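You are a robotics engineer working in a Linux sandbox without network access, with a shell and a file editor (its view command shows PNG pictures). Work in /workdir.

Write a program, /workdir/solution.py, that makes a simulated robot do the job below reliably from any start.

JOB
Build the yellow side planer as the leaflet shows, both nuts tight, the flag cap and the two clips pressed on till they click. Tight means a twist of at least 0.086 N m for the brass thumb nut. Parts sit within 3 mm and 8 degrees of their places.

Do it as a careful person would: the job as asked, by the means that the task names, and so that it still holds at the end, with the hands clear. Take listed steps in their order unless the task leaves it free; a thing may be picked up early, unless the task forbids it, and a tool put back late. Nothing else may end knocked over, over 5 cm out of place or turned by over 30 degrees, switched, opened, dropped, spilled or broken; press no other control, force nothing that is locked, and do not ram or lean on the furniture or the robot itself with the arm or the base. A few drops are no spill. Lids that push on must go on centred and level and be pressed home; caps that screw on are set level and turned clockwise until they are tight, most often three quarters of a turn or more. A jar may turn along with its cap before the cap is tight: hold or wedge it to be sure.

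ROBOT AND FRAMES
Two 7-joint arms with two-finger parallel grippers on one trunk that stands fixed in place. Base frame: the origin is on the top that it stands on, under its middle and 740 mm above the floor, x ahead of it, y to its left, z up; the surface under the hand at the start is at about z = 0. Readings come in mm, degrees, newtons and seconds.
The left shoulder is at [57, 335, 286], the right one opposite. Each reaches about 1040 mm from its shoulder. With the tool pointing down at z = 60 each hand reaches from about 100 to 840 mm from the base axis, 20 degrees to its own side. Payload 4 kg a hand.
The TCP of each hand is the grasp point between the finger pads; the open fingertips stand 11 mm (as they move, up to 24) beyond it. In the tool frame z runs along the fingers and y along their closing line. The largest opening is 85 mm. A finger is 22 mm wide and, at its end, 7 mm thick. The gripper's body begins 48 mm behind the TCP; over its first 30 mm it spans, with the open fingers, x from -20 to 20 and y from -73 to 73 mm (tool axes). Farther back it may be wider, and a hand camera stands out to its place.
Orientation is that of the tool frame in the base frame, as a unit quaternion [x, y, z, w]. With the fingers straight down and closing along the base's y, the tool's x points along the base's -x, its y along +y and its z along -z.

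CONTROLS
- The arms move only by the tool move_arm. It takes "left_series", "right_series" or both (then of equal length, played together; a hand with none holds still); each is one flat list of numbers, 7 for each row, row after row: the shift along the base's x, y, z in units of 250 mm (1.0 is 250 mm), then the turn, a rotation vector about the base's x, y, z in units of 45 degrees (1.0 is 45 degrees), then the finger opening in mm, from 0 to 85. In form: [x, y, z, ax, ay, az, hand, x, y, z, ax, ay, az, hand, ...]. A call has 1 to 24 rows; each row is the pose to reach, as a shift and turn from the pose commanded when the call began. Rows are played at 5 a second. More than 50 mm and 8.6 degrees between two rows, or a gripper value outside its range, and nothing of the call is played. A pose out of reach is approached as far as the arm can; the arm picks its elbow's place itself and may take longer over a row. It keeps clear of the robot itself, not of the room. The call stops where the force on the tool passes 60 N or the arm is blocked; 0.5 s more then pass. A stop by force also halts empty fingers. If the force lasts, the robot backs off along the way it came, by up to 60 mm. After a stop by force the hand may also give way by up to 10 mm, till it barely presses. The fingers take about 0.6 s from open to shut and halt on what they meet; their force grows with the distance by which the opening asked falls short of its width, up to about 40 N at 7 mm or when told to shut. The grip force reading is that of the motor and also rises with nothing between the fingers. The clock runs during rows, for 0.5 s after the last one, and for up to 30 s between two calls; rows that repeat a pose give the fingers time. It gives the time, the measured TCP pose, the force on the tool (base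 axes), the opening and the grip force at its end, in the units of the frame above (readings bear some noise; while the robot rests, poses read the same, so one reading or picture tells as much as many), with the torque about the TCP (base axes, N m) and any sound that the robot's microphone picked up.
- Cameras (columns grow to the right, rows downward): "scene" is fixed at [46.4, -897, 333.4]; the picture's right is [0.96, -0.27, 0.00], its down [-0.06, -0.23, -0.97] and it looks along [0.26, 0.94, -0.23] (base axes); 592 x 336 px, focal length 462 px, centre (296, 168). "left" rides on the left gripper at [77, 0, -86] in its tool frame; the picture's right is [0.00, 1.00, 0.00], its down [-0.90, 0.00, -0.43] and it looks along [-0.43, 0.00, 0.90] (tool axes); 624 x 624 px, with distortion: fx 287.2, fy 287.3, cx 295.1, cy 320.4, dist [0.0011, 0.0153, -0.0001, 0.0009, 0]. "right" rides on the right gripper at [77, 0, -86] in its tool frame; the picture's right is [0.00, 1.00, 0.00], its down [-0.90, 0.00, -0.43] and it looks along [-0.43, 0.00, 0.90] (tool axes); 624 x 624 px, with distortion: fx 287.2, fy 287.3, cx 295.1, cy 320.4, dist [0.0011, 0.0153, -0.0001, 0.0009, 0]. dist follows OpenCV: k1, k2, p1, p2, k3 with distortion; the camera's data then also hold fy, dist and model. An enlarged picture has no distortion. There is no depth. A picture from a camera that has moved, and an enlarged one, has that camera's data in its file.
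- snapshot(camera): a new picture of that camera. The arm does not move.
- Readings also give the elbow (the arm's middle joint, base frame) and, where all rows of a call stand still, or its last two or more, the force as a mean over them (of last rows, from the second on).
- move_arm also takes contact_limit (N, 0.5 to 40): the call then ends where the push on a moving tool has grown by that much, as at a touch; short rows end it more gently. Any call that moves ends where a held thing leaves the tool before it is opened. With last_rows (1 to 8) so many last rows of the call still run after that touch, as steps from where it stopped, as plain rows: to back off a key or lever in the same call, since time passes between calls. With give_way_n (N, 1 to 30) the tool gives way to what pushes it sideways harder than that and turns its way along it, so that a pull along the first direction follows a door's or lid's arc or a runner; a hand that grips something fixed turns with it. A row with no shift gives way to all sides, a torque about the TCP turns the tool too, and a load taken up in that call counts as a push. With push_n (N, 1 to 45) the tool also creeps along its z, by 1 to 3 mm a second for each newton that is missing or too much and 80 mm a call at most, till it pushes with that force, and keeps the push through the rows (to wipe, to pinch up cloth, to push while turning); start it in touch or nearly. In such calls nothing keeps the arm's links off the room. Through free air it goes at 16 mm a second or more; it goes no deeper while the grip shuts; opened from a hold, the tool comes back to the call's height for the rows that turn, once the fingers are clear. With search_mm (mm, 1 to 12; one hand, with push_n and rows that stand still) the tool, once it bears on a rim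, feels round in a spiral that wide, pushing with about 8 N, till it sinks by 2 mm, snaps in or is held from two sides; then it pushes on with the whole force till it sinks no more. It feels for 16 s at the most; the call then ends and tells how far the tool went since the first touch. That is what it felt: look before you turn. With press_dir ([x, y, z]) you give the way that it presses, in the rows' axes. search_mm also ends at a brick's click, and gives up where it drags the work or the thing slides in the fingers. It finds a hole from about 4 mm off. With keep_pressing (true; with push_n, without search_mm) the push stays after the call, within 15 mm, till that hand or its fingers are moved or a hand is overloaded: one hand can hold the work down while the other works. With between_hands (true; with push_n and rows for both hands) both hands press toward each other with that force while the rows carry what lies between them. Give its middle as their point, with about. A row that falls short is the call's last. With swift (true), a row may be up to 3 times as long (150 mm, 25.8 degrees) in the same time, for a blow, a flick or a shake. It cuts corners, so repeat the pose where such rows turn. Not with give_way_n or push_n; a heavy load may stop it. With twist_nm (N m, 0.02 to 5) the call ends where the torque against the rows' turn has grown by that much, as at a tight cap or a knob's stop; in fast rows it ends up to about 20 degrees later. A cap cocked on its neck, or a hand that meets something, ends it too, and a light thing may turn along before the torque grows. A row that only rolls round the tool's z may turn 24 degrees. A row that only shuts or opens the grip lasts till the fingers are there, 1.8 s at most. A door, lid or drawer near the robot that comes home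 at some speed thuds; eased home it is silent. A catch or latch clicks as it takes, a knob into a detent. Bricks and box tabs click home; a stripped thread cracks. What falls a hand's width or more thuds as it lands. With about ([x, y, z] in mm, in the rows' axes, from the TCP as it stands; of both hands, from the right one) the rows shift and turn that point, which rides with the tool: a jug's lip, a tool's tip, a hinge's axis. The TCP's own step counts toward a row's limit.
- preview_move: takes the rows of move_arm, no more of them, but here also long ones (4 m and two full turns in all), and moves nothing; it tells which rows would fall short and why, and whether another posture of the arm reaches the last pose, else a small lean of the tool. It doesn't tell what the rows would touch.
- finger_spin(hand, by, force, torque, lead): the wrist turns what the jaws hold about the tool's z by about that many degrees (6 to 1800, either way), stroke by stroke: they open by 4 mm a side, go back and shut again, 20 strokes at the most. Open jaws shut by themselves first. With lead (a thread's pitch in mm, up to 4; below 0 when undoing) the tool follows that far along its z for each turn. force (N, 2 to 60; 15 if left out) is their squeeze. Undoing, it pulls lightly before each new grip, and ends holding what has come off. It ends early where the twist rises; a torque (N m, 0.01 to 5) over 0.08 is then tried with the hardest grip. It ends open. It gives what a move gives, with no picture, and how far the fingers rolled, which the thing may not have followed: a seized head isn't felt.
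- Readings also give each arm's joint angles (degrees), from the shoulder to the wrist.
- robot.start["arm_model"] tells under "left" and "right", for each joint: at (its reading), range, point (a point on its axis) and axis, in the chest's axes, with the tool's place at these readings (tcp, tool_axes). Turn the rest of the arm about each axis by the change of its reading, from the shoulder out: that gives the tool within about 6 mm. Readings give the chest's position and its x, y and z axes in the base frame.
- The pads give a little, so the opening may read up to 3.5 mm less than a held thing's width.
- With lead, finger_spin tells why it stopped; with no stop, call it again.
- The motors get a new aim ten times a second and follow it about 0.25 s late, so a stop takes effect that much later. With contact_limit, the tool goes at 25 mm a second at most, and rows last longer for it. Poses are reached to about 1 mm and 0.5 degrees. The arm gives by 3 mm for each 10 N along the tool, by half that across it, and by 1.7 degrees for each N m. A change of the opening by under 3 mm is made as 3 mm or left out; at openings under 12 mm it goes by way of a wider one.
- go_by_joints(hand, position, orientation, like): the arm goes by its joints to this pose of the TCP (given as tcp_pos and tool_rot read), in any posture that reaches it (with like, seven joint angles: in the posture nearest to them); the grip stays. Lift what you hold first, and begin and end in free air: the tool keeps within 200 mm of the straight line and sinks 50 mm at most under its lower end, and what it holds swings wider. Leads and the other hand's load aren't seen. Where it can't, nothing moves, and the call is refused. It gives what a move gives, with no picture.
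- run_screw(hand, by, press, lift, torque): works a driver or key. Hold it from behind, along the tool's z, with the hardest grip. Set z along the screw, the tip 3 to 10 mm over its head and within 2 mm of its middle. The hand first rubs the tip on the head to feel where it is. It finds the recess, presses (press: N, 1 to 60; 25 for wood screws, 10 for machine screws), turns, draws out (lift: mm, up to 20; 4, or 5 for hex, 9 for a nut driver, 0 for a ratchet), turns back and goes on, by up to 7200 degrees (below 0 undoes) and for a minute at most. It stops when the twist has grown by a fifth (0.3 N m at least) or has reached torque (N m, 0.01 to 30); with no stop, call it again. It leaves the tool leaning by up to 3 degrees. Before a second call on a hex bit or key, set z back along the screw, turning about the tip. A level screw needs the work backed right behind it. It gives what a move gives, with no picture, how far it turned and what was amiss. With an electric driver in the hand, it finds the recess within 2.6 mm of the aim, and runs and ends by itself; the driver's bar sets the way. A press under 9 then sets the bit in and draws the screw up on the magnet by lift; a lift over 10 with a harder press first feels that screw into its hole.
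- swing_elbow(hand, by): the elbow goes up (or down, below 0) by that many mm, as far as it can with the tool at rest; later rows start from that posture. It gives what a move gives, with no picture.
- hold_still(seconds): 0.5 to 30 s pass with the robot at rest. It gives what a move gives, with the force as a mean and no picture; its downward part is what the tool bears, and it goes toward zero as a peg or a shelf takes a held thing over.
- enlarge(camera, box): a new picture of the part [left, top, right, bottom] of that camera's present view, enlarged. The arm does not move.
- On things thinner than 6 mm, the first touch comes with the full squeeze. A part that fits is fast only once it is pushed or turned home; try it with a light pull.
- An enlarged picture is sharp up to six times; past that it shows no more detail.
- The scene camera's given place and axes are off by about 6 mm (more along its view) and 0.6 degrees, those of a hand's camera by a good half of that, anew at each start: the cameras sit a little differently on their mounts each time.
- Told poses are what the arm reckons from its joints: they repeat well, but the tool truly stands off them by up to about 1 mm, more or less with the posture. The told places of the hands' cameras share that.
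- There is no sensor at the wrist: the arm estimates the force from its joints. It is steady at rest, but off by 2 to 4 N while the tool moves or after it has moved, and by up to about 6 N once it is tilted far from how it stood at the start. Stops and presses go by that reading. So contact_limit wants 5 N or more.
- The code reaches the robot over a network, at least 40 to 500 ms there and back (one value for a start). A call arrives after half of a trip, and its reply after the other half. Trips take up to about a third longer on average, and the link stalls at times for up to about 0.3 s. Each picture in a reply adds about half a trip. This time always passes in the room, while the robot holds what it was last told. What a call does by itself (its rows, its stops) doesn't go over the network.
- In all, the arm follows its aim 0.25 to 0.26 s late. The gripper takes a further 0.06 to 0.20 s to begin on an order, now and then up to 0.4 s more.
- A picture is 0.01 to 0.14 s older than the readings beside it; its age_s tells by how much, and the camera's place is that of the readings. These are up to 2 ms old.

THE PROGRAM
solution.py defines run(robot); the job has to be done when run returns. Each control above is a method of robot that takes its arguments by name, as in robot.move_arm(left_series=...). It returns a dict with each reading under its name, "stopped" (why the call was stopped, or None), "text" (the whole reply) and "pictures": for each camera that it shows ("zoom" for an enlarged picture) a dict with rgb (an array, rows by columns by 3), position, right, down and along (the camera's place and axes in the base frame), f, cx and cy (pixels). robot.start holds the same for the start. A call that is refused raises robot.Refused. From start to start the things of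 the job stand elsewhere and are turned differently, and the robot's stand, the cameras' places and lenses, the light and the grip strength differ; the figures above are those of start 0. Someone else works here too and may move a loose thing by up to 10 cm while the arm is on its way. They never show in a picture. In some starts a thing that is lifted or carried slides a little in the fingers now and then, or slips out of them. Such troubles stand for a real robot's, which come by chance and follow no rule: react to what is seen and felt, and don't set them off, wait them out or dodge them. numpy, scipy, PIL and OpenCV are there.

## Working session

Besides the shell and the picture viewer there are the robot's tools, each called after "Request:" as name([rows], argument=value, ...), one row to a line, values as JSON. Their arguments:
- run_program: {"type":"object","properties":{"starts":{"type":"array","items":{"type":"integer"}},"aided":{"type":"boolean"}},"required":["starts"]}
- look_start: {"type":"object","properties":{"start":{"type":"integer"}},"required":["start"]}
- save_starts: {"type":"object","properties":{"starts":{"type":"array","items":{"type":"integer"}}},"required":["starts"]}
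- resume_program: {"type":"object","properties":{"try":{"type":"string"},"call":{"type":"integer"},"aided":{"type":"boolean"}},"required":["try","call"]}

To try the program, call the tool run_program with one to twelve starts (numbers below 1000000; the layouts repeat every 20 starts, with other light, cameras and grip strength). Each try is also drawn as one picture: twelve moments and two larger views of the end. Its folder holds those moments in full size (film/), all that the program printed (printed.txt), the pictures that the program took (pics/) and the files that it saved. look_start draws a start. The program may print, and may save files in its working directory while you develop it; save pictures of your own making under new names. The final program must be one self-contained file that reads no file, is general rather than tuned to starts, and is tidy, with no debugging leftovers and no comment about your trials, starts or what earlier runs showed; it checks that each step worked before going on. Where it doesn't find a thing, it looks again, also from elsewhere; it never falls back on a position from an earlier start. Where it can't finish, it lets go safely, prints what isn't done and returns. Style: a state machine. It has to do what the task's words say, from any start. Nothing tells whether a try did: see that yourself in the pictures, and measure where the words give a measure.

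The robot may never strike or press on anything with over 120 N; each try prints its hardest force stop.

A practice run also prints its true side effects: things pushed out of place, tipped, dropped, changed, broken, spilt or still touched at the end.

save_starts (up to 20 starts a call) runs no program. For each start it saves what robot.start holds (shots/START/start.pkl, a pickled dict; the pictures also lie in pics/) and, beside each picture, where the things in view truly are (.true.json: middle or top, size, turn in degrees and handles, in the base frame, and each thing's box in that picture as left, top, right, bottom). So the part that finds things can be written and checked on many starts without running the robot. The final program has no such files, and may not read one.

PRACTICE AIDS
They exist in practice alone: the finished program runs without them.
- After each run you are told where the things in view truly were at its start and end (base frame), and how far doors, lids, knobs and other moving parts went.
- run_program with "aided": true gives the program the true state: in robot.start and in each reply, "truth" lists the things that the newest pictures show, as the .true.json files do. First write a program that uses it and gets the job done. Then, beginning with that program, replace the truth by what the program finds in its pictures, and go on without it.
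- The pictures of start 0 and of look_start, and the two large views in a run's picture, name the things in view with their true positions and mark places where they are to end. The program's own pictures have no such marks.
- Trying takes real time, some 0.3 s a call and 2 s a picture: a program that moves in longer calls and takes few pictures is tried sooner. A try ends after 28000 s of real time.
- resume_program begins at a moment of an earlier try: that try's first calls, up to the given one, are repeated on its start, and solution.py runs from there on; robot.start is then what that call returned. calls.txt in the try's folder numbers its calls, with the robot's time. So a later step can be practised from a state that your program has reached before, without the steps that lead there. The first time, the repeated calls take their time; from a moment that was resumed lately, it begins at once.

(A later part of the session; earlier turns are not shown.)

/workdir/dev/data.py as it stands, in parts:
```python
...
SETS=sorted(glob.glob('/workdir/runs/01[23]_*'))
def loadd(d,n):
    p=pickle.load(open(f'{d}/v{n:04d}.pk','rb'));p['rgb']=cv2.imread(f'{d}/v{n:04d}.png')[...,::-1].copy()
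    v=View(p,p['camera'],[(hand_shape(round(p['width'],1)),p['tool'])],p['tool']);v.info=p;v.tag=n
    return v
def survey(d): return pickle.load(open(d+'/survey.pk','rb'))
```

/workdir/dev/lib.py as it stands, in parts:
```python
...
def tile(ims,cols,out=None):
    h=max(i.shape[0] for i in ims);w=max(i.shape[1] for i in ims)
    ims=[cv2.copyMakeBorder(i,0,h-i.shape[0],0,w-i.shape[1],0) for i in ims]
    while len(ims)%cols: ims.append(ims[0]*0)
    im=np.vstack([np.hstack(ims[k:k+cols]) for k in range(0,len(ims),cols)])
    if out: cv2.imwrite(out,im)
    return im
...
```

```bash
cd /workdir && cat dev/explib.py dev/exp4.py dev/exp5.py dev/exp6.py dev/debug.py
```

```text
DOWN=turn(EY,180)
def calibrate(arm,H):
    T=shift(H[0,3],H[1,3],150)@DOWN
    arm.go_by_joints(T,arm.chain.follow(arm.chain.postures(T)[0][1],T,4))
    v=arm.look(np.vstack([apply(H,HULL.shape.skin()),apply(T,pad(85,1).corners),apply(T,pad(85,-1).corners)]),10)
    hand=hand_shape(round(arm.width,1));pic=dict(rgb=v.rgb,f=v.f,cx=v.centre[0],cy=v.centre[1]);mount=arm.mount
    for it in range(3):
        f=fit_shape(hand,np.eye(4),[View(pic,mount)],[8,8,8,.01,.01,.5],6 if it==0 else 1);mount=inv(f.pose)@mount
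        v.camera=v.tool@mount
        r=fit_shape(HULL.shape,H,[v],[8,8,8,1,1,1],5 if it==0 else 1.5);H=r.pose
        if it<2: mount=pose(v.tool[:3,:3].T@swing(H[:3,2],EZ)@v.camera[:3,:3],mount[:3,3])
    arm.mount=mount;print('cal',arm.name,step_between(arm.NOMINAL_MOUNT,mount),H[:3,3],f.support,r.support)
    return levelled(H)
def park(arm):
    if np.abs(arm.joints-parked(arm)).max()<10: return
    if arm.tool[2,3]<200: arm.move(raised(arm.aim,200-arm.tool[2,3]),step=45)
    arm.go_by_joints(arm.chain.forward(parked(arm))[0],parked(arm))
def screens(w,v,without=None):
    v.screens+= [(t.kind.shape,t.pose) for t in [t for t,_ in w.built]+w.loose if t is not without and t.kind is not COVER]
    return v
def refit(w,arm,held=None):
    cov=[(t,s) for t,s in w.built if t.kind is COVER]
    t,s=cov[0] if cov else (w.hull,np.eye(4))
    v=screens(w,arm.look(apply(t.pose,t.kind.shape.skin())))
    if held: v.screens.append((held[0].shape,v.tool@held[1]))
    r=fit_shape(t.kind.shape,t.pose,[v],[2,2,1.5,.3,.3,.7],2.5);overlay(v,[(t.kind.shape,r.pose)],'base')
    print('   base',step_between(t.pose,r.pose),round(r.support,2),r.count)
    return r.pose@inv(s)
def pick(w,P,plan):
    arm,t,g=plan.arm,plan.thing,plan.grip
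    park([a for a in P.arms if a is not arm][0])
    over=raised(t.pose@g.tool,LOOK_HEIGHT);hi=raised(over,max(0,190-over[2,3]))
    if arm.tool[2,3]<180: arm.move(raised(arm.aim,190-arm.tool[2,3]),step=45)
    arm.go_by_joints(hi,P.glide(arm,plan.joints,line(over,hi,20,5),[]) if hi[2,3]>over[2,3]+1 else plan.joints)
    arm.opening=plan.opening
    arm.move(raised(t.pose@g.tool,55))
    v=screens(w,arm.look(apply(t.pose,t.kind.shape.skin()),8),t)
    r=fit_shape(t.kind.shape,t.pose,[v],[2,2,.3,.3,.3,2 if t.kind.symmetry<9 else .01],2.5);overlay(v,[(t.kind.shape,r.pose)],'pre')
    print('   pre',t.kind.name,step_between(t.pose,r.pose),round(r.support,2),r.count)
    T=r.pose@g.tool
    arm.move(raised(T,15))
    if arm.feel(T,10): print('   TOUCHED on the way down')
    tool=arm.tool
    arm.set_opening(max(0,g.width-t.kind.squeeze))
    held=inv(arm.tool)@r.pose;want=inv(g.tool);held[1,3]+=(apply(want,t.kind.shape.skin())[:,1].mean()-apply(held,t.kind.shape.skin())[:,1].mean())
    w.loose.remove(t);print('   held vs plan',step_between(want,held))
    return held
def inhand(w,arm,kind,held,tag='hand'):
    v=arm.look(apply(arm.tool@held,kind.shape.skin()),5);tool=v.tool
    v2=View(dict(rgb=v.rgb,f=v.f,cx=v.centre[0],cy=v.centre[1]),arm.mount,[(v.screens[0][0],np.eye(4))]);v2.tag=v.tag
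    r=fit_shape(kind.shape,held,[v2],[.6,.4,.6,.7,1.5,.7 if kind.symmetry<9 else .05],1.5);overlay(v2,[(kind.shape,r.pose)],tag)
    free=fit_shape(kind.shape,r.pose,[v2],[5,5,5,5,5,5 if kind.symmetry<9 else .05],.5)
    print('   inhand',step_between(held,r.pose),round(r.support,2),r.count,'free',step_between(held,free.pose))
    return r.pose
def carry(w,P,plan,held):
    arm=plan.arm;kind=plan.thing.kind
    hover=raised(plan.goal.pose@inv(held),plan.goal.engages+15)
    way=P.route(arm,arm.joints,arm.aim,hover,w.pillars(),apply(held,kind.shape.skin(6.)))
    arm.play(way[0]);print('   posture',arm.joints,'predicted',way[1])
def verify(w,arm,kind,T):
    v=screens(w,arm.look(apply(T,kind.shape.skin()),12))
    r=fit_shape(kind.shape,T,[v],[1,1,3,2,2,2 if kind.symmetry<9 else .05],2.5);overlay(v,[(kind.shape,r.pose)],'seated')
    print('   seated',step_between(T,r.pose),round(r.support,2),r.count)
def setup(robot):
    link=Link(robot);arms=[Arm(link,h) for h in('left','right')]
    tr=robot.start['truth'];tr=tr['things'] if isinstance(tr,dict) else tr
    th=[x for x in map(thing_of,[t for t in tr if 'yaw' in t]) if x]
    H=[t for t in th if t.kind is HULL][0].pose
    park(arms[0]);Hr=calibrate(arms[1],H);park(arms[1]);Hl=calibrate(arms[0],H)
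    W=Hr.copy();W[2,3]=BOARD_TOP
    for a,h in zip(arms,(Hl,Hr)): a.offset=W[:3,3]-h[:3,3];a.aim=shift(*a.offset)@a.aim
    w=World(W);w.loose=[t for t in th if t.kind is not HULL]
    return w,arms,Planner(w,arms)
def place(w,P,st,plan,held,force=10):
    arm=plan.arm;kind=st.kind
    carry(w,P,plan,held)
    held=inhand(w,arm,kind,held)
    H=refit(w,arm,(kind,held))
    seat=H@inv(w.hull.pose)@plan.goal.pose
    T=seat@inv(held)
    arm.move(raised(T,kind.engages+3),step=8);print('   err above',step_between(raised(T,kind.engages+3),arm.tool))
    hit=arm.feel(raised(T,plan.early-(2 if not plan.early else 0)),force);print('   down',hit,step_between(T,arm.tool))
    return T,seat,held
def release(w,P,st,plan,seat):
    arm=plan.arm
    arm.set_opening(plan.grip.width+8);arm.move(raised(arm.aim,45),step=15);verify(w,arm,st.kind,seat)
    w.add_built(st.kind,inv(w.hull.pose)@plan.goal.pose)
def choose(w,P,st):
    c=[p for p in(P.plan(t,P.seats(st)) for t in w.loose if t.kind is st.kind) if p]
    if not c: print('NO PLAN',st.kind.name);return None
    p=min(c,key=lambda p:p.cost);print('==',st.kind.name,p.arm.name,round(p.cost,1),'lean',round(lean(p.thing.pose@p.grip.tool)),'early',p.early,'open',p.opening);return p

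def restore(robot,path,start=0):
    s0=pickle.load(open(f'/workdir/shots/{start}/start.pkl','rb'));d=pickle.load(open(path,'rb'))
    for k in('arm_model','pictures'):
        if not robot.start.get(k) or k=='pictures': robot.start[k]=s0[k]
    link=Link(robot);arms=[Arm(link,h) for h in('left','right')]
    for a,m,o in zip(arms,d['mounts'],d['offsets']):
        a.mount=m;a.offset=o;a.aim=a.tool
        if a.reading('finger_force')>10: a.opening=0.
    K={k.name:k for k in KIND_OF.values()}
    w=World(d['hull']);w.loose=[Thing(K[n],T) for n,T in d['loose']]
    for n,s in d['built']: w.add_built(K[n],s)
    return w,arms,Planner(w,arms)
def save(w,arms,name='state.pk'):
    pickle.dump(dict(hull=w.hull.pose,mounts=[a.mount for a in arms],offsets=[a.offset for a in arms],built=[(t.kind.name,s) for t,s in w.built],loose=[(t.kind.name,t.pose) for t in w.loose]),open(name,'wb'))
def aim_camera(arm,target,direction,dist,roll=0):
    z=unit(direction);x=unit(np.cross(z,EZ))*(-1 if not roll else 1);C=pose(np.c_[x,np.cross(z,x),z],np.array(target)-z*dist)
    return C@inv(arm.mount)
def goto(arm,T):
    ps=arm.chain.postures(T);arm.go_by_joints(T,arm.chain.follow(ps[0][1],T,4))
def show(arm,near):
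    r=arm.link.call('snapshot',camera=arm.name);tr=r.get('truth');tr=tr['things'] if isinstance(tr,dict) else tr
    print('   TRUTH',[(t['name'],t['centre'],t['size'],t['yaw'],t['tilt'],t['foot_top_z']) for t in tr if near in t['name']])
def screw(arm,T,seat,held):
    axis=pose(T[:3,:3],seat[:3,3]+EZ*(1.8+fingertip(16)));rise=arm.tool[2,3]-axis[2,3]
    left=(arm.tool@held)[2,3]-seat[2,3];print('left',left,'rise',rise)
    def at(roll,turned): return raised(axis,max(0,left-0.8*turned/360))@turn(EZ,roll)
    arm.play([arm.aim@turn(EZ,r) for r in (15,30)],[16,16]);turned=30
    arm.play([arm.aim,at(30,30)],[24,24])
    for call in range(10):
        rows=[];ws=[]
        for k in range(3):
            rows+=[at(r,turned) for r in(10,-10,-30,-30)]+[at(r,turned+r+30) for r in(-10,10,30,30)];ws+=[24]*3+[16]*4+[24];turned+=72
        arm.play(rows,ws)
    for k in range(5):
        arm.move(at(-30,turned))
        r=arm.link.call('finger_spin',hand=arm.name,by=60,force=15,torque=0.18,lead=0.8);arm.aim=arm.tool;arm.opening=arm.width;show(arm,'nut')
        if r['stopped']: break
def run(robot):
    w,(L,R),P=restore(robot,'/workdir/runs/007_start0/state.pk')
    w.built=[(t,s) for t,s in w.built];b=[(t.kind,raised(s,.6 if t.kind in(COVER,TOW_ARM,TAIL_BRACKET) else 0)) for t,s in w.built];w.built=[]
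    for k,s in b: w.add_built(k,s)
    w.add_built(NUT,STEPS[10].seat);L.opening=26
    w.loose=[t for t in w.loose if t.kind is not BLUE_CLIP]+[thing_of(dict(name='blue release clip',centre=[284,-398,25],yaw=159,tilt=90,foot_top_z=[18]))]
    print([(t.kind.name,t.middle) for t in w.loose])
    st=STEPS[9];plan=choose(w,P,st);arm=plan.arm
    held=pick(w,P,plan);T,seat,held=place(w,P,st,plan,held,6)
    screw(arm,T,seat,held);release(w,P,st,plan,seat)
    st=STEPS[11];plan=choose(w,P,st);arm=plan.arm
    held=pick(w,P,plan);T,seat,held=place(w,P,st,plan,held,8);inhand(w,arm,FLAG,held);release(w,P,st,plan,seat);show(arm,'flag')
    save(w,(L,R),'s_flag.pk');print('CALL',DBG['n'])
    for st in STEPS[12:]:
        plan=choose(w,P,st)
        if not plan:
            t=[t for t in w.loose if t.kind is st.kind][0];plan=P.by_stopover(t,P.seats(st));arm=plan.arm
            print('stopover',arm.name,lean(t.pose@plan.grip.tool),lean(plan.goal.pose@plan.grip.tool),plan.goal.pose)
            held=pick(w,P,plan);carry(w,P,plan,held);held=inhand(w,arm,st.kind,held);T=plan.goal.pose@inv(held)
            arm.move(raised(T,5),step=8);print(arm.feel(raised(T,-1.5),6),step_between(T,arm.tool))
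            arm.set_opening(plan.grip.width+10);arm.move(raised(arm.aim,55),step=15);verify(w,arm,st.kind,plan.goal.pose)
            w.loose.append(Thing(st.kind,plan.goal.pose));plan=choose(w,P,st)
        arm=plan.arm
        held=pick(w,P,plan);T,seat,held=place(w,P,st,plan,held,6);inhand(w,arm,st.kind,held);show(arm,st.kind.name[:4])
        for f in (15,30,40):
            arm.aim=arm.tool
            r=arm.play(line(arm.aim,raised(arm.aim,-16),1,2),contact_limit=f);print('press',f,step_between(T,arm.tool));inhand(w,arm,st.kind,held);show(arm,st.kind.name[:4])
            if 'click' in r['text']: break
            arm.move(raised(arm.tool,f*.3))
        release(w,P,st,plan,seat);show(arm,st.kind.name[:4])
        save(w,(L,R),f's_{st.kind.name[:3]}.pk');print('CALL',DBG['n'])
def show(arm,near):
    r=arm.link.call('snapshot',camera=arm.name);tr=r.get('truth');tr=tr['things'] if isinstance(tr,dict) else tr
    print('   TRUTH',[(t['name'],t['centre'],t.get('size'),t['yaw'],t['tilt'],t['foot_top_z']) for t in tr if near in t['name']])
def run(robot):
    w,(L,R),P=restore(robot,'/workdir/runs/010_start0/s_flag.pk');arm=R
    T=arm.tool
    for d in range(3,30,3):
        r=arm.play([raised(T,-d+1.5),raised(T,-d),raised(T,-d)])
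        if 'heard' in r['text']: print({k:v for k,v in r.items() if not k.startswith(('left','right','text','truth','chest'))});break
        if r['stopped']: break
    show(arm,'flag')
    arm.move(raised(arm.tool,-1),step=5);arm.set_opening(24);arm.move(raised(arm.aim,50));show(arm,'flag')
    c=apply(w.hull.pose,(8,-20,36))
    for d in ((-.7,.7,-.4),(-.2,1,-.15)):
        goto(arm,aim_camera(arm,c,d,260) if d[2]<-.3 else raised(aim_camera(arm,c,(.3,1,-.55),260),0))
        arm.look(np.array([c,c+(0,0,5)]),12)
        arm.look(apply(w.hull.pose@STEPS[11].seat,FLAG.shape.skin()),5)
        arm.move(raised(arm.aim,80))
import json
def win(arm,box):
    picture = arm.link.call("enlarge", camera=arm.name, box=box)["pictures"]["zoom"]
    u, _, vt = np.linalg.svd(np.c_[picture["right"], picture["down"], picture["along"]])
    tool = pose(u @ vt @ arm.NOMINAL_MOUNT[:3, :3].T, arm.tool[:3, 3]);n=DBG['n']
    cv2.imwrite(f'v{n:04d}.png', picture['rgb'][..., ::-1])
    pickle.dump(dict(f=picture['f'], cx=picture['cx'], cy=picture['cy'], camera=tool@arm.mount, tool=tool, width=arm.width, arm=arm.name, joints=arm.joints,box=box), open(f'v{n:04d}.pk', 'wb'))
    return n
def run(robot):
    import builtins;builtins.print=lambda *a,**k:None
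    link=Link(robot);L,R=arms=[Arm(link,h) for h in('left','right')];idx={};TR={}
    def note():
        for a in arms:
            tr=link.call('snapshot',camera=a.name)['truth'];tr=tr['things'] if isinstance(tr,dict) else tr
            for t in tr: TR[t['name'],tuple(t.get('centre',()))]=t
    outs={L:shift(285,150,394)@DOWN,R:shift(285,-280,394)@DOWN}
    park(L);goto(R,outs[R]);goto(L,outs[L]);note()
    for a in arms: idx['raw',a.name]=a.look().tag
    H=thing_of([t for t in TR.values() if t['name']=='planer hull'][0]).pose
    park(L);Hr=calibrate(R,H);idx['cal','right']=DBG['n'];park(R);Hl=calibrate(L,H);idx['cal','left']=DBG['n']
    W=Hr.copy();W[2,3]=BOARD_TOP
    for a,h in zip(arms,(Hl,Hr)): a.offset=W[:3,3]-h[:3,3];a.aim=shift(*a.offset)@a.aim
    goto(L,outs[L]);goto(R,outs[R]);TR.clear();note()
    for a in arms:
        idx['full',a.name]=a.look().tag
        idx['tiles',a.name]=[win(a,b) for b in([0,30,350,380],[274,30,624,380])]
    for k,t in enumerate(TR.values()):
        th=thing_of(t) if 'yaw' in t else None
        if th and th.kind is not HULL:
            a=L if t['centre'][1]>-75 else R
            idx['zoom',k]=a.look(apply(th.pose,th.kind.shape.skin()),15).tag
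    pickle.dump(dict(idx=idx,truth=list(TR.values()),hull=W,mounts=[a.mount for a in arms],offsets=[a.offset for a in arms]),open('survey.pk','wb'))
    print('things',len(TR))


# ======== dev only
import pickle, time, traceback
np.set_printoptions(precision=1, suppress=True, linewidth=200)
DBG = dict(n=0, pic=0, fit=0, on=True)
_call = Link.call
STD = ('left_', 'right_', 'chest', 'time', 'left joints', 'right joints')
def _logged(self, control, **kw):
    DBG['n'] += 1; t0 = time.time()
    r = _call(self, control, **kw)
    h = kw.get('hand') or kw.get('camera') or ('left' if 'left_series' in kw else 'right')
    if 'left_tcp_pos' in r:
        opt = {k: v for k, v in kw.items() if k not in ('left_series', 'right_series', 'hand', 'position', 'orientation', 'like')}
        extra = [l for l in r['text'].split('\n') if l and not l.startswith(STD)]
        rows = len(kw.get(h + '_series', [])) // 7
        print(f"  #{DBG['n']} t{r['time']:.0f} {control[:6]}{rows or ''} {h[0]} {opt or ''} p{np.array(r[h+'_tcp_pos'])} F{np.array(r[h+'_ft_force'])} M{r[h+'_moment']} w{r[h+'_grip_width']} g{r[h+'_finger_force']}",
              (f"dq{np.array(r[h+'_joint angles'])-kw['like']}" if 'like' in kw else ''), ' | '.join(extra))
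    return r
Link.call = _logged
_look = Arm.look
def _look2(self, *a, **k):
    v = _look(self, *a, **k); DBG['pic'] += 1; v.tag = DBG['n']
    cv2.imwrite(f'v{v.tag:04d}.png', v.rgb[..., ::-1])
    pickle.dump(dict(f=v.f, cx=v.centre[0], cy=v.centre[1], camera=v.camera, tool=v.tool, width=self.width, arm=self.name, joints=self.joints), open(f'v{v.tag:04d}.pk', 'wb'))
    return v
Arm.look = _look2
def overlay(view, items, name):
    im = (255 * (view.rgb[..., ::-1] / 255.) ** .6).astype(np.uint8)
    for sh, T in items:
        P, n, o = edge_points(sh, T, view); u = view.project(apply(T, P))[0]
        for a, oo in zip(u, o): cv2.circle(im, tuple(np.round(a * 8).astype(int)), 8, (0, 0, 255) if oo else (255, 0, 0), -1, cv2.LINE_AA, 3)
    cv2.putText(im, name, (4, 18), 0, .6, (255, 255, 255), 2)
    cv2.imwrite(f'o{view.tag:04d}_{name.split()[0]}.jpg', im)
```

```bash
cd /workdir && cat dev/lib.py dev/data.py dev/truth.py dev/fromtruth.py dev/t_plan.py dev/t_why.py dev/t_col.py dev/build.py dev/log.sh; ls runs; ls runs/012_start21 | head -30
```

```text
import pickle,sys,glob,os
PIXEL_ORIGIN=0.0; EDGE_FLOOR=0.012; EDGE_DOUBT=4.0
for _f in sorted(glob.glob('/workdir/src/*.py')):
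    exec(compile(open(_f).read(),_f,'exec'))
np.set_printoptions(precision=2,suppress=True,linewidth=200)
def told(p): 
    R=np.c_[p['right'],p['down'],p['along']]; U,_,V=np.linalg.svd(R); return pose(U@V,p['position'])
def load(f): return pickle.load(open(f if f.endswith('.pkl') else f+'.pkl','rb'))
def draw(view,items,s=1.5,gamma=.7):
    im=(255*(view.rgb[...,::-1]/255.)**gamma).astype(np.uint8); im=cv2.resize(im,None,fx=s,fy=s,interpolation=cv2.INTER_CUBIC)
    for sh,T in items:
        P,n,o=edge_points(sh,T,view); u=view.project(apply(T,P))[0]
        for a,oo in zip(u,o): cv2.circle(im,tuple(np.round(((a+.5)*s-.5)*8).astype(int)),7,(0,0,255) if oo else (255,0,0),-1,cv2.LINE_AA,3)
    return im
def tile(ims,cols,out=None):
    h=max(i.shape[0] for i in ims);w=max(i.shape[1] for i in ims)
    ims=[cv2.copyMakeBorder(i,0,h-i.shape[0],0,w-i.shape[1],0) for i in ims]
    while len(ims)%cols: ims.append(ims[0]*0)
    im=np.vstack([np.hstack(ims[k:k+cols]) for k in range(0,len(ims),cols)])
    if out: cv2.imwrite(out,im)
    return im
def bundle(make,par,views,Ts,free,sig,iters=6,spread0=.6,shared=False,verbose=True):
    """fit shape parameters and per-view (or one shared) pose"""
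    par=dict(par); Ts=[T.copy() for T in Ts]; T0=[T.copy() for T in Ts]
    n=1 if shared else len(views)
    for it in range(iters):
        spread=max(.15,spread0*.65**it); sh=make(par); A=[];b=[]
        shs=[make({**par,k:par[k]+1e-3}) for k in free]
        for i,v in enumerate(views):
            j=0 if shared else i; T=Ts[j]
            e=Edges(sh,T,v,2*spread+.3)
            if not len(e.points): continue
            m,w,sl=e.pulls(T,spread); J=np.zeros((len(m),len(free)+6*n)); J[:,len(free)+6*j:len(free)+6*j+6]=sl
            for k,s2 in enumerate(shs):
                P2=edge_points(s2,T,v)[0]; d,idx=cKDTree(P2).query(e.points)
                J[:,k]=np.where(d<.05,np.sum(((P2[idx]-e.points)@T[:3,:3].T)*sl[:,:3],1)/1e-3,0)
            J[:,:len(free)]=np.clip(J[:,:len(free)],-3,3)
            A.append(J*np.sqrt(w)[:,None]/.3);b.append(m*np.sqrt(w)/.3)
        res=np.concatenate(b)*.3
        for j in range(n):
            J=np.zeros((6,len(free)+6*n));J[:,len(free)+6*j:len(free)+6*j+6]=np.diag(1/np.array(sig,float));A.append(J);b.append(step_between(Ts[j],T0[j])/sig)
        J=np.zeros((len(free),len(free)+6*n));J[:,:len(free)]=np.eye(len(free))*2;A.append(J);b.append(np.zeros(len(free)))
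        x=np.linalg.lstsq(np.vstack(A),np.concatenate(b),rcond=None)[0]
        for k,name in enumerate(free): par[name]+=x[k]
        for j in range(n): Ts[j]=nudged(Ts[j],x[len(free)+6*j:len(free)+6*j+6])
    if verbose: print({k:round(float(par[k]),2) for k in free},'rms',res.std())
    return par,Ts
_a=np.radians(25.5); NOM=pose(np.c_[[0,1,0],[-np.cos(_a),0,-np.sin(_a)],[-np.sin(_a),0,np.cos(_a)]],[77,0,-86])
def tool_of(p,h): return pose(told(p)[:3,:3]@NOM[:3,:3].T,p['state'][h+'_tcp_pos'])
def view0(f,h):
    X,H=pickle.load(open('/workdir/dev/he.pk','rb'))[h,'tcp']; p=load(f)
    return View(p,shift(330,-40,30)@inv(H)@tool_of(p,h)@X)
def rectv(v,T,eu,ev,ur,vr,s,O=(0,0,0),grid=5,lab=10,gamma=.6):
    uu,vv=np.meshgrid(np.arange(ur[0],ur[1],1/s),np.arange(vr[0],vr[1],1/s))
    P=apply(T,np.array(O,float)+uu[...,None]*np.array(eu,float)+vv[...,None]*np.array(ev,float))
    u=v.project(P)[0].astype(np.float32)
    im=cv2.remap(v.rgb,u[...,0],u[...,1],cv2.INTER_CUBIC)[...,::-1].copy()
    im=(255*(im/255.)**gamma).astype(np.uint8); o=im.copy()
    for a in range(int(np.ceil(ur[0]/grid))*grid,int(ur[1]),grid):
        x=int(round((a-ur[0])*s)); cv2.line(o,(x,0),(x,im.shape[0]),(255,255,0) if a%lab else (255,0,255),1)
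    for a in range(int(np.ceil(vr[0]/grid))*grid,int(vr[1]),grid):
        y=int(round((a-vr[0])*s)); cv2.line(o,(0,y),(im.shape[1],y),(255,255,0) if a%lab else (255,0,255),1)
    im=cv2.addWeighted(im,.8,o,.2,0)
    for a in range(int(np.ceil(ur[0]/lab))*lab,int(ur[1]),lab): cv2.putText(im,str(a),(int((a-ur[0])*s)-8,10),0,.35,(255,255,255),1)
    for a in range(int(np.ceil(vr[0]/lab))*lab,int(vr[1]),lab): cv2.putText(im,str(a),(0,int((a-vr[0])*s)+3),0,.35,(255,255,255),1)
    return im
def view0(f,h):
    X,H=pickle.load(open('/workdir/dev/he.pk','rb'))[h,'cam']; p=load(f)
    return View(p,shift(330,-40,31)@inv(H)@told(p)@X)
def loadv(run,n,inhand=False):
    d=glob.glob(f'/workdir/runs/{run:03d}*')[0];p=pickle.load(open(f'{d}/v{n:04d}.pk','rb'));p['rgb']=cv2.imread(f'{d}/v{n:04d}.png')[...,::-1].copy()
    v=View(p,p['camera'],[(hand_shape(round(p['width'],1)),p['tool'])],p['tool']);v.info=p
    return v
from lib import *
exec(open('/workdir/dev/fromtruth.py').read())
SETS=sorted(glob.glob('/workdir/runs/01[23]_*'))
def loadd(d,n):
    p=pickle.load(open(f'{d}/v{n:04d}.pk','rb'));p['rgb']=cv2.imread(f'{d}/v{n:04d}.png')[...,::-1].copy()
    v=View(p,p['camera'],[(hand_shape(round(p['width'],1)),p['tool'])],p['tool']);v.info=p;v.tag=n
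    return v
def survey(d): return pickle.load(open(d+'/survey.pk','rb'))
import json,glob,numpy as np
def truth(n):
    out={}
    for f in sorted(glob.glob(f'/workdir/shots/{n}/pics/*.true.json')):
        for t in json.load(open(f))['things']: out[(t['name'],tuple(t['centre']))]=t
    return list(out.values())
if __name__=='__main__':
    short={'ballast slug':'slug','short foam float':'fS','long foam float':'fL','planer cover':'cov','tow arm':'tow','tail bracket':'tail','strike flag':'flag','red release clip':'red','blue release clip':'blue','brass thumb nut':'nut','flag cap':'cap','planer hull':'hull','planer leaflet':'leaf'}
    for n in range(20):
        T=truth(n); print(n,' '.join(f"{short.get(t['name'],t['name'])}({t['centre'][0]:.0f},{t['centre'][1]:.0f},{t['foot_top_z'][0]:.0f},y{t['yaw']:.0f}{',T%d'%t['tilt'] if t['tilt'] else ''})" for t in T))
KIND_OF={'ballast slug':SLUG,'short foam float':SHORT_FOAM,'long foam float':LONG_FOAM,'planer cover':COVER,'tow arm':TOW_ARM,'tail bracket':TAIL_BRACKET,'strike flag':FLAG,'red release clip':RED_CLIP,'blue release clip':BLUE_CLIP,'brass thumb nut':NUT,'flag cap':CAP,'planer hull':HULL}
def thing_of(t):
    k=KIND_OF.get(t['name'])
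    if k is None: return None
    sk=k.shape.skin();mid=(sk.min(0)+sk.max(0))/2;y=t['yaw'];tl=t['tilt']
    if k in(RED_CLIP,BLUE_CLIP): R=turn(EZ,y+CLIP_YAW)@turn(EY,tl)
    elif k in(SLUG,CAP,NUT): R=turn(EZ,y+90)@turn(EY,tl) if tl else np.eye(4)
    else:
        R=turn(EZ,y+90)
        if tl: R=turn(EY,-tl if t['centre'][0]<300 else tl)@R
    T=shift(*t['centre'])@R@shift(*-mid)
    if not tl and k is not FLAG: T[2,3]=t['foot_top_z'][0]
    return Thing(k,T)
CLIP_YAW=-90
from lib import *
exec(open('dev/fromtruth.py').read())
from truth import truth
import time
class R:
    Refused=Exception
def setup(n):
    r=R();r.start=pickle.load(open(f'shots/{n}/start.pkl','rb'));link=Link(r);arms=[Arm(link,h) for h in('left','right')]
    th=[x for x in map(thing_of,[t for t in truth(n) if 'yaw' in t]) if x]
    c=[t for t in truth(n) if t['name']=='strike flag'][0]['centre']
    w=World(shift(round(c[0]-47,-1),c[1]+254,18));w.loose=[x for x in th if x.kind is not HULL]
    return w,arms,Planner(w,arms)
if __name__=='__main__':
  for n in map(int,sys.argv[1:]):
    w,arms,P=setup(n);out=[]
    for st in STEPS:
        t0=time.time();c=[(P.plan(t,P.seats(st)),t) for t in w.loose if t.kind is st.kind]
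        if not c: w.add_built(st.kind,st.seat);continue
        ok=sorted([x for x in c if x[0]],key=lambda x:x[0].cost)
        d=lambda p:f"{p.arm.name[0]} c{p.cost:.1f} l{lean(p.thing.pose@p.grip.tool):.0f}/{lean(p.goal.pose@p.grip.tool):.0f}"+(f" e{p.early:.0f}" if p.early else '')+(f" a" if p.grip.aside else '')
        if not ok:
            t=c[0][1];p=P.by_stopover(t,P.seats(st))
            out.append(f'**{st.kind.name[:6]} {"via "+d(p) if p else "NONE"} {t.middle.round()} {time.time()-t0:.0f}s**')
        else:
            p,t=ok[0]
            if p.cost>1.2 or time.time()-t0>3: out.append(f"{st.kind.name[:6]}:{d(p)} {time.time()-t0:.0f}s")
        w.loose.remove(t);w.add_built(st.kind,st.seat)
    print(n,' | '.join(out),flush=True)
from t_plan import *
def why(n,name,at=None):
    w,arms,P=setup(n)
    for st in STEPS:
        c=[t for t in w.loose if t.kind is st.kind]
        if st.kind.name==name: break
        if c: w.loose.remove(c[0])
        w.add_built(st.kind,st.seat)
    t=min(c,key=lambda t:np.linalg.norm(t.middle[:2]-at)) if at else c[0]
    log=collections.Counter()
    og=P.glide;of=P.fits
    def glide(arm,joints,poses,pillars):
        for k,goal in enumerate(poses):
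            b,joints=joints,arm.chain.follow(joints,goal)
            if np.abs(joints-b).max()>22: log[arm.name,'jump',len(poses)>8]+=1;return None
            if arm.chain.strain(joints)==np.inf: log[arm.name,'limit',int(np.argmin(np.minimum(joints-arm.chain.limits[:,0],arm.chain.limits[:,1]-joints)))+1,len(poses)>8]+=1;return None
            if (len(poses)-1-k)%2==0 and not P.fits(arm,joints,pillars): return None
        return joints
    def fits(arm,joints,pillars):
        r=of(arm,joints,pillars)
        if not r:
            bones,balls=arm.chain.bones(joints),P.balls[arm];hand=apply(arm.chain.forward(joints)[0],hand_probes(40)[0][::12])
            a=cdist(bones[3:],balls[:,:3])-balls[:,3];B=np.r_[balls,np.c_[bones[:5],np.full(5,BONE)]];b=cdist(hand,B[:,:3])-B[:,3]
            log[arm.name,'fits',('bone',tuple(balls[a.min(0).argmin(),:3].round().tolist())) if a.min()<BONE+15 else ('hand',tuple(B[b.min(0).argmin(),:3].round(-1).tolist())) if b.min()<10 else 'wall/pillar']+=1
        return r
    P.glide=glide;P.fits=fits
    op=P.pick_cost;ol=P.place_cost
    def pc(*a): r=op(*a);log['pick',r[0]<np.inf]+=1;return r
    def lc(*a): r=ol(*a);log['place',r[0]<np.inf]+=1;return r
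    P.pick_cost=pc;P.place_cost=lc
    r=P.plan(t,P.seats(st));print(n,name,t.middle,r and r[0]);[print('   ',k,v) for k,v in log.most_common(12)]
    return w,P,t,st
if __name__=='__main__':
    why(0,'slug',(196,221));why(1,'flag cap');why(1,'blue clip')
    w,P,t,st=why(0,'thumb nut')
    g=[g for g in NUT.grips if lean(g.tool)<1][0]
    for yaw in range(0,181,15): print(yaw,[round(hand_room(w.pillars(),w.hull.pose@st.seat@turn(EZ,yaw)@g.tool,o),1) for o in(18,26)],end=';')
from data import *
import collections
S=collections.defaultdict(list)
def lc(c): c=np.log(c+4.);return np.array([c.mean(-1),c[...,0]-c[...,1],c[...,2]-c[...,1]]).T
for d in SETS:
    s=survey(d);H=s['hull'];th=[thing_of(t) for t in s['truth'] if 'yaw' in t];th=[t for t in th if t]
    for a in('left','right'):
        v=loadd(d,s['idx']['full',a]);im=v.rgb.astype(float)
        free=~v.mask(*v.screens[0],3)
        for t in th: free&=~v.mask(t.kind.shape,t.pose,8)
        b=v.mask(BOARD,H);wood=np.median(im[cv2.erode(b.astype('u1'),np.ones((9,9)))&free>0],0)
        mat=np.median(im[v.mask(Shape([box((-220,-130),(-200,300),(-19,-18))]),H)&free],0)
        out=f"{d[-2:]} {a[0]} wood{wood} {lc(wood)} mat{lc(mat)-lc(wood)}"
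        for n in s['idx']['tiles',a]:
            w=loadd(d,n)
            for t in th:
                m=cv2.erode(w.mask(t.kind.shape,t.pose).astype('u1'),np.ones((5,5)))>0
                if m.sum()>30: S[t.kind.colour].append(np.median(lc(w.rgb[m].astype(float)),0)-lc(wood))
        print(out)
for k,x in S.items(): x=np.array(x);print(k,len(x),'mean',x.mean(0),'sd',x.std(0),'min',x.min(0),'max',x.max(0))
import sys,glob
s=''.join(open(f).read() for f in sorted(glob.glob('/workdir/src/*.py')))
for f in sys.argv[1:]: s+='\n'+open(f'/workdir/dev/{f}.py').read()
open('/workdir/solution.py','w').write(s); compile(s,'s','exec'); print(s.count('\n'),'lines')
#!/bin/bash
# compact log: dev/log.sh run [all]
f=$(ls -d /workdir/runs/$1*)/printed.txt
if [ -z "$2" ]; then sed 's/; the commanded pose.*//' $f | grep -v -E '^  #[0-9]+ t[0-9]+ (go_by_|move_a[0-9]+) [lr]  p.* g[0-9.]+ (dq\[.*\])? ?$' | cut -c1-330; else sed 's/; the commanded pose.*//' $f | cut -c1-330; fi
002_start0
003_start0
004_start0
005_start0
006_start0
007_start0
008_start0
009_start0
010_start0
011_start0
012_start21
012_start24
013_start23
013_start25
013_start30
013_start32
013_start35
013_start36
calls.txt
film
film.png
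pics
printed.txt
solution.py
survey.pk
v0006.pk
v0006.png
v0007.pk
v0007.png
v0010.pk
v0010.png
v0014.pk
v0014.png
v0019.pk
v0019.png
v0020.pk
v0020.png
v0021.pk
v0021.png
v0022.pk
v0022.png
v0023.pk
v0023.png
v0024.pk
v0024.png
v0025.pk
v0025.png
v0026.pk
```

```bash
cd /workdir && python3 - <<'E'
import sys;sys.path.insert(0,'dev')
from data import *
d=SETS[0];s=survey(d);print(d,s['idx'])
ims=[loadd(d,s['idx']['full',a]).rgb[...,::-1] for a in('left','right')]+[loadd(d,n).rgb[...,::-1] for a in('left','right') for n in s['idx']['tiles',a]]
print([i.shape for i in ims])
tile(ims,3,'v/a.png')
for t in s['truth']: print(t)
E
python3 dev/truth.py
```

```text
/workdir/runs/012_start21 {('raw', 'left'): 6, ('raw', 'right'): 7, ('cal', 'right'): 10, ('cal', 'left'): 14, ('full', 'left'): 19, ('tiles', 'left'): [20, 21], ('full', 'right'): 22, ('tiles', 'right'): [23, 24], ('zoom', 0): 25, ('zoom', 1): 26, ('zoom', 2): 27, ('zoom', 3): 28, ('zoom', 4): 29, ('zoom', 5): 30, ('zoom', 6): 31, ('zoom', 7): 32, ('zoom', 8): 33, ('zoom', 9): 34, ('zoom', 10): 35, ('zoom', 11): 36, ('zoom', 12): 37, ('zoom', 13): 38, ('zoom', 14): 39}
[(624, 624, 3), (624, 624, 3), (624, 624, 3), (624, 624, 3), (624, 624, 3), (624, 624, 3)]
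{'name': 'ballast slug', 'centre': [319.0, 222.0, 27.0], 'size': [15.0, 15.0, 18.0], 'yaw': -146.0, 'tilt': 0, 'foot_top_z': [18.0, 36.0]}
{'name': 'ballast slug', 'centre': [382.0, 238.0, 27.0], 'size': [15.0, 15.0, 18.0], 'yaw': 179.0, 'tilt': 0, 'foot_top_z': [18.0, 36.0]}
{'name': 'ballast slug', 'centre': [272.0, 219.0, 27.0], 'size': [15.0, 15.0, 18.0], 'yaw': -54.0, 'tilt': 0, 'foot_top_z': [18.0, 36.0]}
{'name': 'ballast slug', 'centre': [387.0, 270.0, 27.0], 'size': [15.0, 15.0, 18.0], 'yaw': 113.0, 'tilt': 0, 'foot_top_z': [18.0, 36.0]}
{'name': 'short foam float', 'centre': [335.0, 350.0, 27.0], 'size': [49.0, 49.0, 18.0], 'yaw': -90.0, 'tilt': 0, 'foot_top_z': [18.0, 36.0]}
{'name': 'long foam float', 'centre': [167.0, 275.0, 9.0], 'size': [114.0, 49.0, 18.0], 'yaw': -108.0, 'tilt': 0, 'foot_top_z': [0.0, 18.0]}
{'name': 'planer cover', 'centre': [455.0, 255.0, 33.0], 'size': [250.0, 90.0, 31.0], 'yaw': -90.0, 'tilt': 0, 'foot_top_z': [18.0, 49.0]}
{'name': 'tow arm', 'centre': [465.0, -63.0, 48.0], 'size': [57.0, 18.0, 59.0], 'yaw': 58.0, 'tilt': 0, 'foot_top_z': [18.0, 77.0]}
{'name': 'tail bracket', 'centre': [509.0, -350.0, 34.0], 'size': [55.0, 18.0, 31.0], 'yaw': 93.0, 'tilt': 0, 'foot_top_z': [18.0, 49.0]}
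{'name': 'strike flag', 'centre': [377.0, -244.0, 31.0], 'size': [53.0, 123.0, 9.0], 'yaw': -180.0, 'tilt': 0, 'foot_top_z': [26.0, 35.0]}
{'name': 'red release clip', 'centre': [198.0, -248.0, 18.0], 'size': [16.0, 15.0, 42.0], 'yaw': -97.0, 'tilt': 125, 'foot_top_z': [-1.0, 37.0]}
{'name': 'blue release clip', 'centre': [167.0, -292.0, 7.0], 'size': [16.0, 15.0, 42.0], 'yaw': -87.0, 'tilt': 91, 'foot_top_z': [-1.0, 15.0]}
{'name': 'brass thumb nut', 'centre': [415.0, 44.0, 25.0], 'size': [18.0, 17.0, 13.0], 'yaw': 72.0, 'tilt': 0, 'foot_top_z': [18.0, 31.0]}
{'name': 'brass thumb nut', 'centre': [195.0, -57.0, 7.0], 'size': [18.0, 17.0, 13.0], 'yaw': -10.0, 'tilt': 0, 'foot_top_z': [0.0, 13.0]}
{'name': 'flag cap', 'centre': [200.0, -132.0, 6.0], 'size': [14.0, 13.0, 12.0], 'yaw': -107.0, 'tilt': 0, 'foot_top_z': [0.0, 12.0]}
{'name': 'planer hull', 'centre': [330.0, 10.0, 39.0], 'size': [250.0, 90.0, 42.0], 'yaw': -90.0, 'tilt': 0, 'foot_top_z': [18.0, 60.0]}
0 slug(190,150,0,y-174) slug(196,221,0,y10) slug(282,214,18,y62) fS(335,300,18,y-90) fL(335,180,18,y-90) cov(448,211,18,y89) tow(472,-8,18,y-37) tail(494,-303,18,y35) flag(377,-294,26,y-180) red(214,-39,17,y115,T90) blue(284,-398,17,y159,T91) nut(413,-118,18,y-86) nut(212,-125,18,y117) cap(152,-14,0,y167) hull(330,-40,18,y-90) leaf(638,-43,0,y-90)
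1 slug(319,222,18,y-146) slug(382,238,18,y179) slug(272,219,18,y-54) slug(387,270,18,y113) fS(335,350,18,y-90) fL(167,275,0,y-108) cov(455,255,18,y-90) tow(465,-63,18,y58) tail(509,-350,18,y93) flag(376,-244,26,y-180) red(198,-248,-1,y-97,T125) blue(167,-292,-1,y-87,T91) nut(415,44,18,y72) nut(195,-57,0,y-10) cap(200,-132,0,y-107) leaf(627,0,0,y-89)
2 slug(316,235,18,y55) slug(135,206,0,y-176) slug(121,242,0,y23) slug(117,209,0,y3) fS(129,122,0,y-163) fL(286,148,18,y113) cov(405,155,18,y-90) tow(446,-279,18,y-91) tail(450,-396,18,y-37) flag(327,-344,26,y-180) red(134,-161,-1,y-106,T91) blue(176,-424,17,y-132,T91) nut(374,-200,18,y14) nut(112,-255,0,y137) cap(179,-239,18,y109) leaf(575,-90,0,y-90)
3 slug(336,299,18,y-156) slug(125,147,0,y52) slug(204,254,18,y26) slug(167,241,18,y103) fS(285,300,18,y-90) fL(285,180,18,y-90) cov(405,205,18,y-90) tow(436,-162,18,y-98) tail(441,-310,18,y43) flag(326,-294,26,y-180) red(149,-71,-1,y-95,T126) blue(221,-340,17,y-23,T91) nut(397,-144,18,y-143) nut(204,-145,18,y1) cap(277,-267,18,y136) leaf(574,-44,0,y-90)
4 slug(168,150,0,y-2) slug(273,238,18,y59) slug(152,217,0,y-84) fS(335,300,18,y-90) fL(335,180,18,y-90) cov(455,205,18,y-90) tow(321,-199,18,y-4) tail(315,-346,18,y-60) flag(377,-294,26,y-180) red(178,-275,-1,y137,T91) blue(193,-380,-2,y-117,T116) nut(400,11,18,y-171) nut(224,-164,18,y-176) cap(245,-196,18,y-54) leaf(638,-84,0,y-90) hull(330,-40,18,y-90)
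5 slug(384,283,18,y97) slug(180,300,0,y-161) slug(355,204,18,y-2) slug(242,319,18,y128) fS(151,186,0,y10) fL(258,198,18,y-179) cov(455,255,18,y-90) tow(479,-161,18,y-73) tail(494,-246,18,y-165) flag(377,-244,26,y-180) red(237,-49,17,y-130,T91) blue(150,-337,-1,y162,T91) nut(448,-18,18,y57) nut(183,-94,0,y-51) cap(201,-247,0,y-35) hull(330,10,18,y-90)
6 slug(380,139,18,y95) slug(177,100,0,y-95) slug(237,138,18,y-166) slug(316,236,18,y-167) fS(171,163,0,y51) fL(335,130,18,y-90) cov(455,155,18,y-90) tow(452,-104,18,y-13) tail(441,-397,18,y62) flag(377,-344,26,y-180) red(193,-249,-1,y-117,T92) blue(291,-399,17,y73,T91) nut(470,-241,18,y72) nut(177,-200,0,y90) cap(151,-316,0,y-149) leaf(625,-90,0,y-90)
7 slug(291,239,18,y-79) slug(340,195,18,y29) slug(218,271,18,y-70) slug(166,181,0,y-9) fS(172,343,0,y-144) fL(333,335,18,y103) cov(455,255,18,y-90) tow(425,-44,18,y56) tail(499,-284,18,y-17) flag(376,-244,26,y-180) red(168,-31,-1,y112,T91) blue(288,-330,17,y-81,T91) nut(492,-129,18,y-7) nut(173,87,0,y119) cap(214,-10,18,y-63) leaf(636,-7,0,y-90)
8 slug(277,286,18,y-90) slug(173,262,0,y-23) slug(152,202,0,y142) slug(223,281,18,y178) fS(335,300,18,y-90) fL(335,180,18,y-90) cov(455,205,18,y-90) tow(414,-159,18,y98) tail(298,-414,18,y129) flag(377,-294,26,y-180) red(251,-254,17,y-35,T91) blue(160,-380,-1,y131,T92) nut(325,-220,18,y-90) nut(173,-204,0,y-178) cap(236,22,18,y-148) leaf(637,-63,0,y-91)
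9 slug(188,233,0,y-23) slug(319,186,18,y-43) fS(335,350,18,y-90) fL(335,259,18,y-172) cov(455,255,18,y-90) tow(489,-211,18,y-94) tail(445,-328,18,y-146) flag(377,-244,26,y-180) red(173,-1,-1,y19,T91) blue(221,-319,17,y-115,T92) nut(398,19,18,y-5) nut(166,-141,0,y169) cap(183,86,0,y111) hull(330,10,18,y-90) planer project board(360,10,0,y-90) leaf(634,-5,0,y-91)
10 slug(193,242,0,y179) slug(201,349,0,y-37) slug(236,338,18,y-180) slug(201,286,0,y171) fS(306,331,18,y9) fL(321,233,18,y-90) cov(450,287,18,y84) tow(487,41,18,y88) tail(309,-314,18,y81) flag(376,-244,26,y-180) red(259,-56,17,y140,T91) blue(199,-363,-1,y-102,T92) nut(443,-76,18,y-27) nut(261,-93,18,y-96) cap(182,-262,0,y73) hull(330,10,18,y-90)
11 slug(198,252,0,y57) slug(388,284,18,y21) slug(174,313,0,y39) slug(263,285,18,y69) fS(318,342,18,y-173) fL(335,230,18,y-90) cov(455,255,18,y-90) tow(461,-181,18,y26) tail(504,-315,18,y39) flag(376,-244,26,y-180) red(240,-72,17,y90,T91) blue(186,-329,-1,y-139,T91) nut(459,103,18,y156) nut(173,-197,0,y65) cap(220,-226,18,y-122) leaf(630,4,0,y-89)
12 slug(331,290,18,y162) slug(166,219,18,y-123) slug(144,291,0,y24) slug(165,184,18,y173) fS(104,212,0,y-16) fL(285,180,18,y-90) cov(405,205,18,y-90) tow(407,-176,18,y43) tail(486,-406,0,y1,T22) flag(326,-294,26,y-180) red(216,-253,17,y-10,T91) blue(142,-378,-1,y150,T91) nut(351,51,18,y-148) nut(104,-171,0,y-139) cap(138,-215,0,y50) leaf(586,-60,0,y-90)
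13 slug(387,203,18,y172) slug(153,143,0,y-141) slug(188,189,0,y-147) slug(259,229,18,y150) fS(235,294,18,y88) fL(333,140,18,y-3) cov(455,205,18,y-90) tow(479,-44,18,y-116) tail(463,-307,18,y141) flag(377,-294,26,y-180) red(171,-245,-1,y-64,T91) blue(185,-378,-1,y162,T91) nut(478,-118,18,y-56) nut(158,-188,0,y75) cap(235,-4,18,y174) leaf(624,-70,0,y-90)
14 slug(192,292,0,y140) slug(201,190,0,y79) slug(164,233,0,y23) fS(223,243,18,y86) fL(318,178,18,y93) cov(455,205,18,y-90) tow(416,19,18,y99) tail(345,-382,18,y-177) flag(376,-294,26,y-180) red(187,-208,-1,y-108,T92) blue(184,-371,-1,y96,T91) nut(404,-107,18,y91) nut(231,-307,18,y-27) leaf(628,-53,0,y-90) hull(330,-40,18,y-90) planer project board(360,-40,0,y-90)
15 slug(176,277,-3,y89,T90) slug(389,199,18,y11) slug(182,345,0,y175) slug(336,189,18,y-43) fS(269,341,18,y178) fL(164,202,0,y-180,T10) cov(455,255,18,y-90) tow(414,-148,18,y166) tail(493,-359,18,y-13) flag(377,-244,26,y-180) red(316,-238,17,y-62,T91) blue(269,-303,17,y23,T91) nut(491,-87,18,y-112) nut(259,-17,18,y-84) cap(177,-78,-3,y-85,T90) leaf(629,43,0,y-90)Traceback (most recent call last):
  File "/workdir/dev/truth.py", line 10, in <module>
    T=truth(n); print(n,' '.join(f"{short.get(t['name'],t['name'])}({t['centre'][0]:.0f},{t['centre'][1]:.0f},{t['foot_top_z'][0]:.0f},y{t['yaw']:.0f}{',T%d'%t['tilt'] if t['tilt'] else ''})" for t in T))
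                        ~~~~~~~~^^^^^^^^^^^^^^^^^^^^^^^^^^^^^^^^^^^^^^^^^^^^^^^^^^^^^^^^^^^^^^^^^^^^^^^^^^^^^^^^^^^^^^^^^^^^^^^^^^^^^^^^^^^^^^^^^^^^^^^^^^^^^^^^^^^^^^^^^^^^^^^^^^^^^^^^^^^^^^^^^^^^^^^^^^^
  File "/workdir/dev/truth.py", line 10, in <genexpr>
    T=truth(n); print(n,' '.join(f"{short.get(t['name'],t['name'])}({t['centre'][0]:.0f},{t['centre'][1]:.0f},{t['foot_top_z'][0]:.0f},y{t['yaw']:.0f}{',T%d'%t['tilt'] if t['tilt'] else ''})" for t in T))
                                                                                                               ~^^^^^^^^^^^^^^
KeyError: 'foot_top_z'
```

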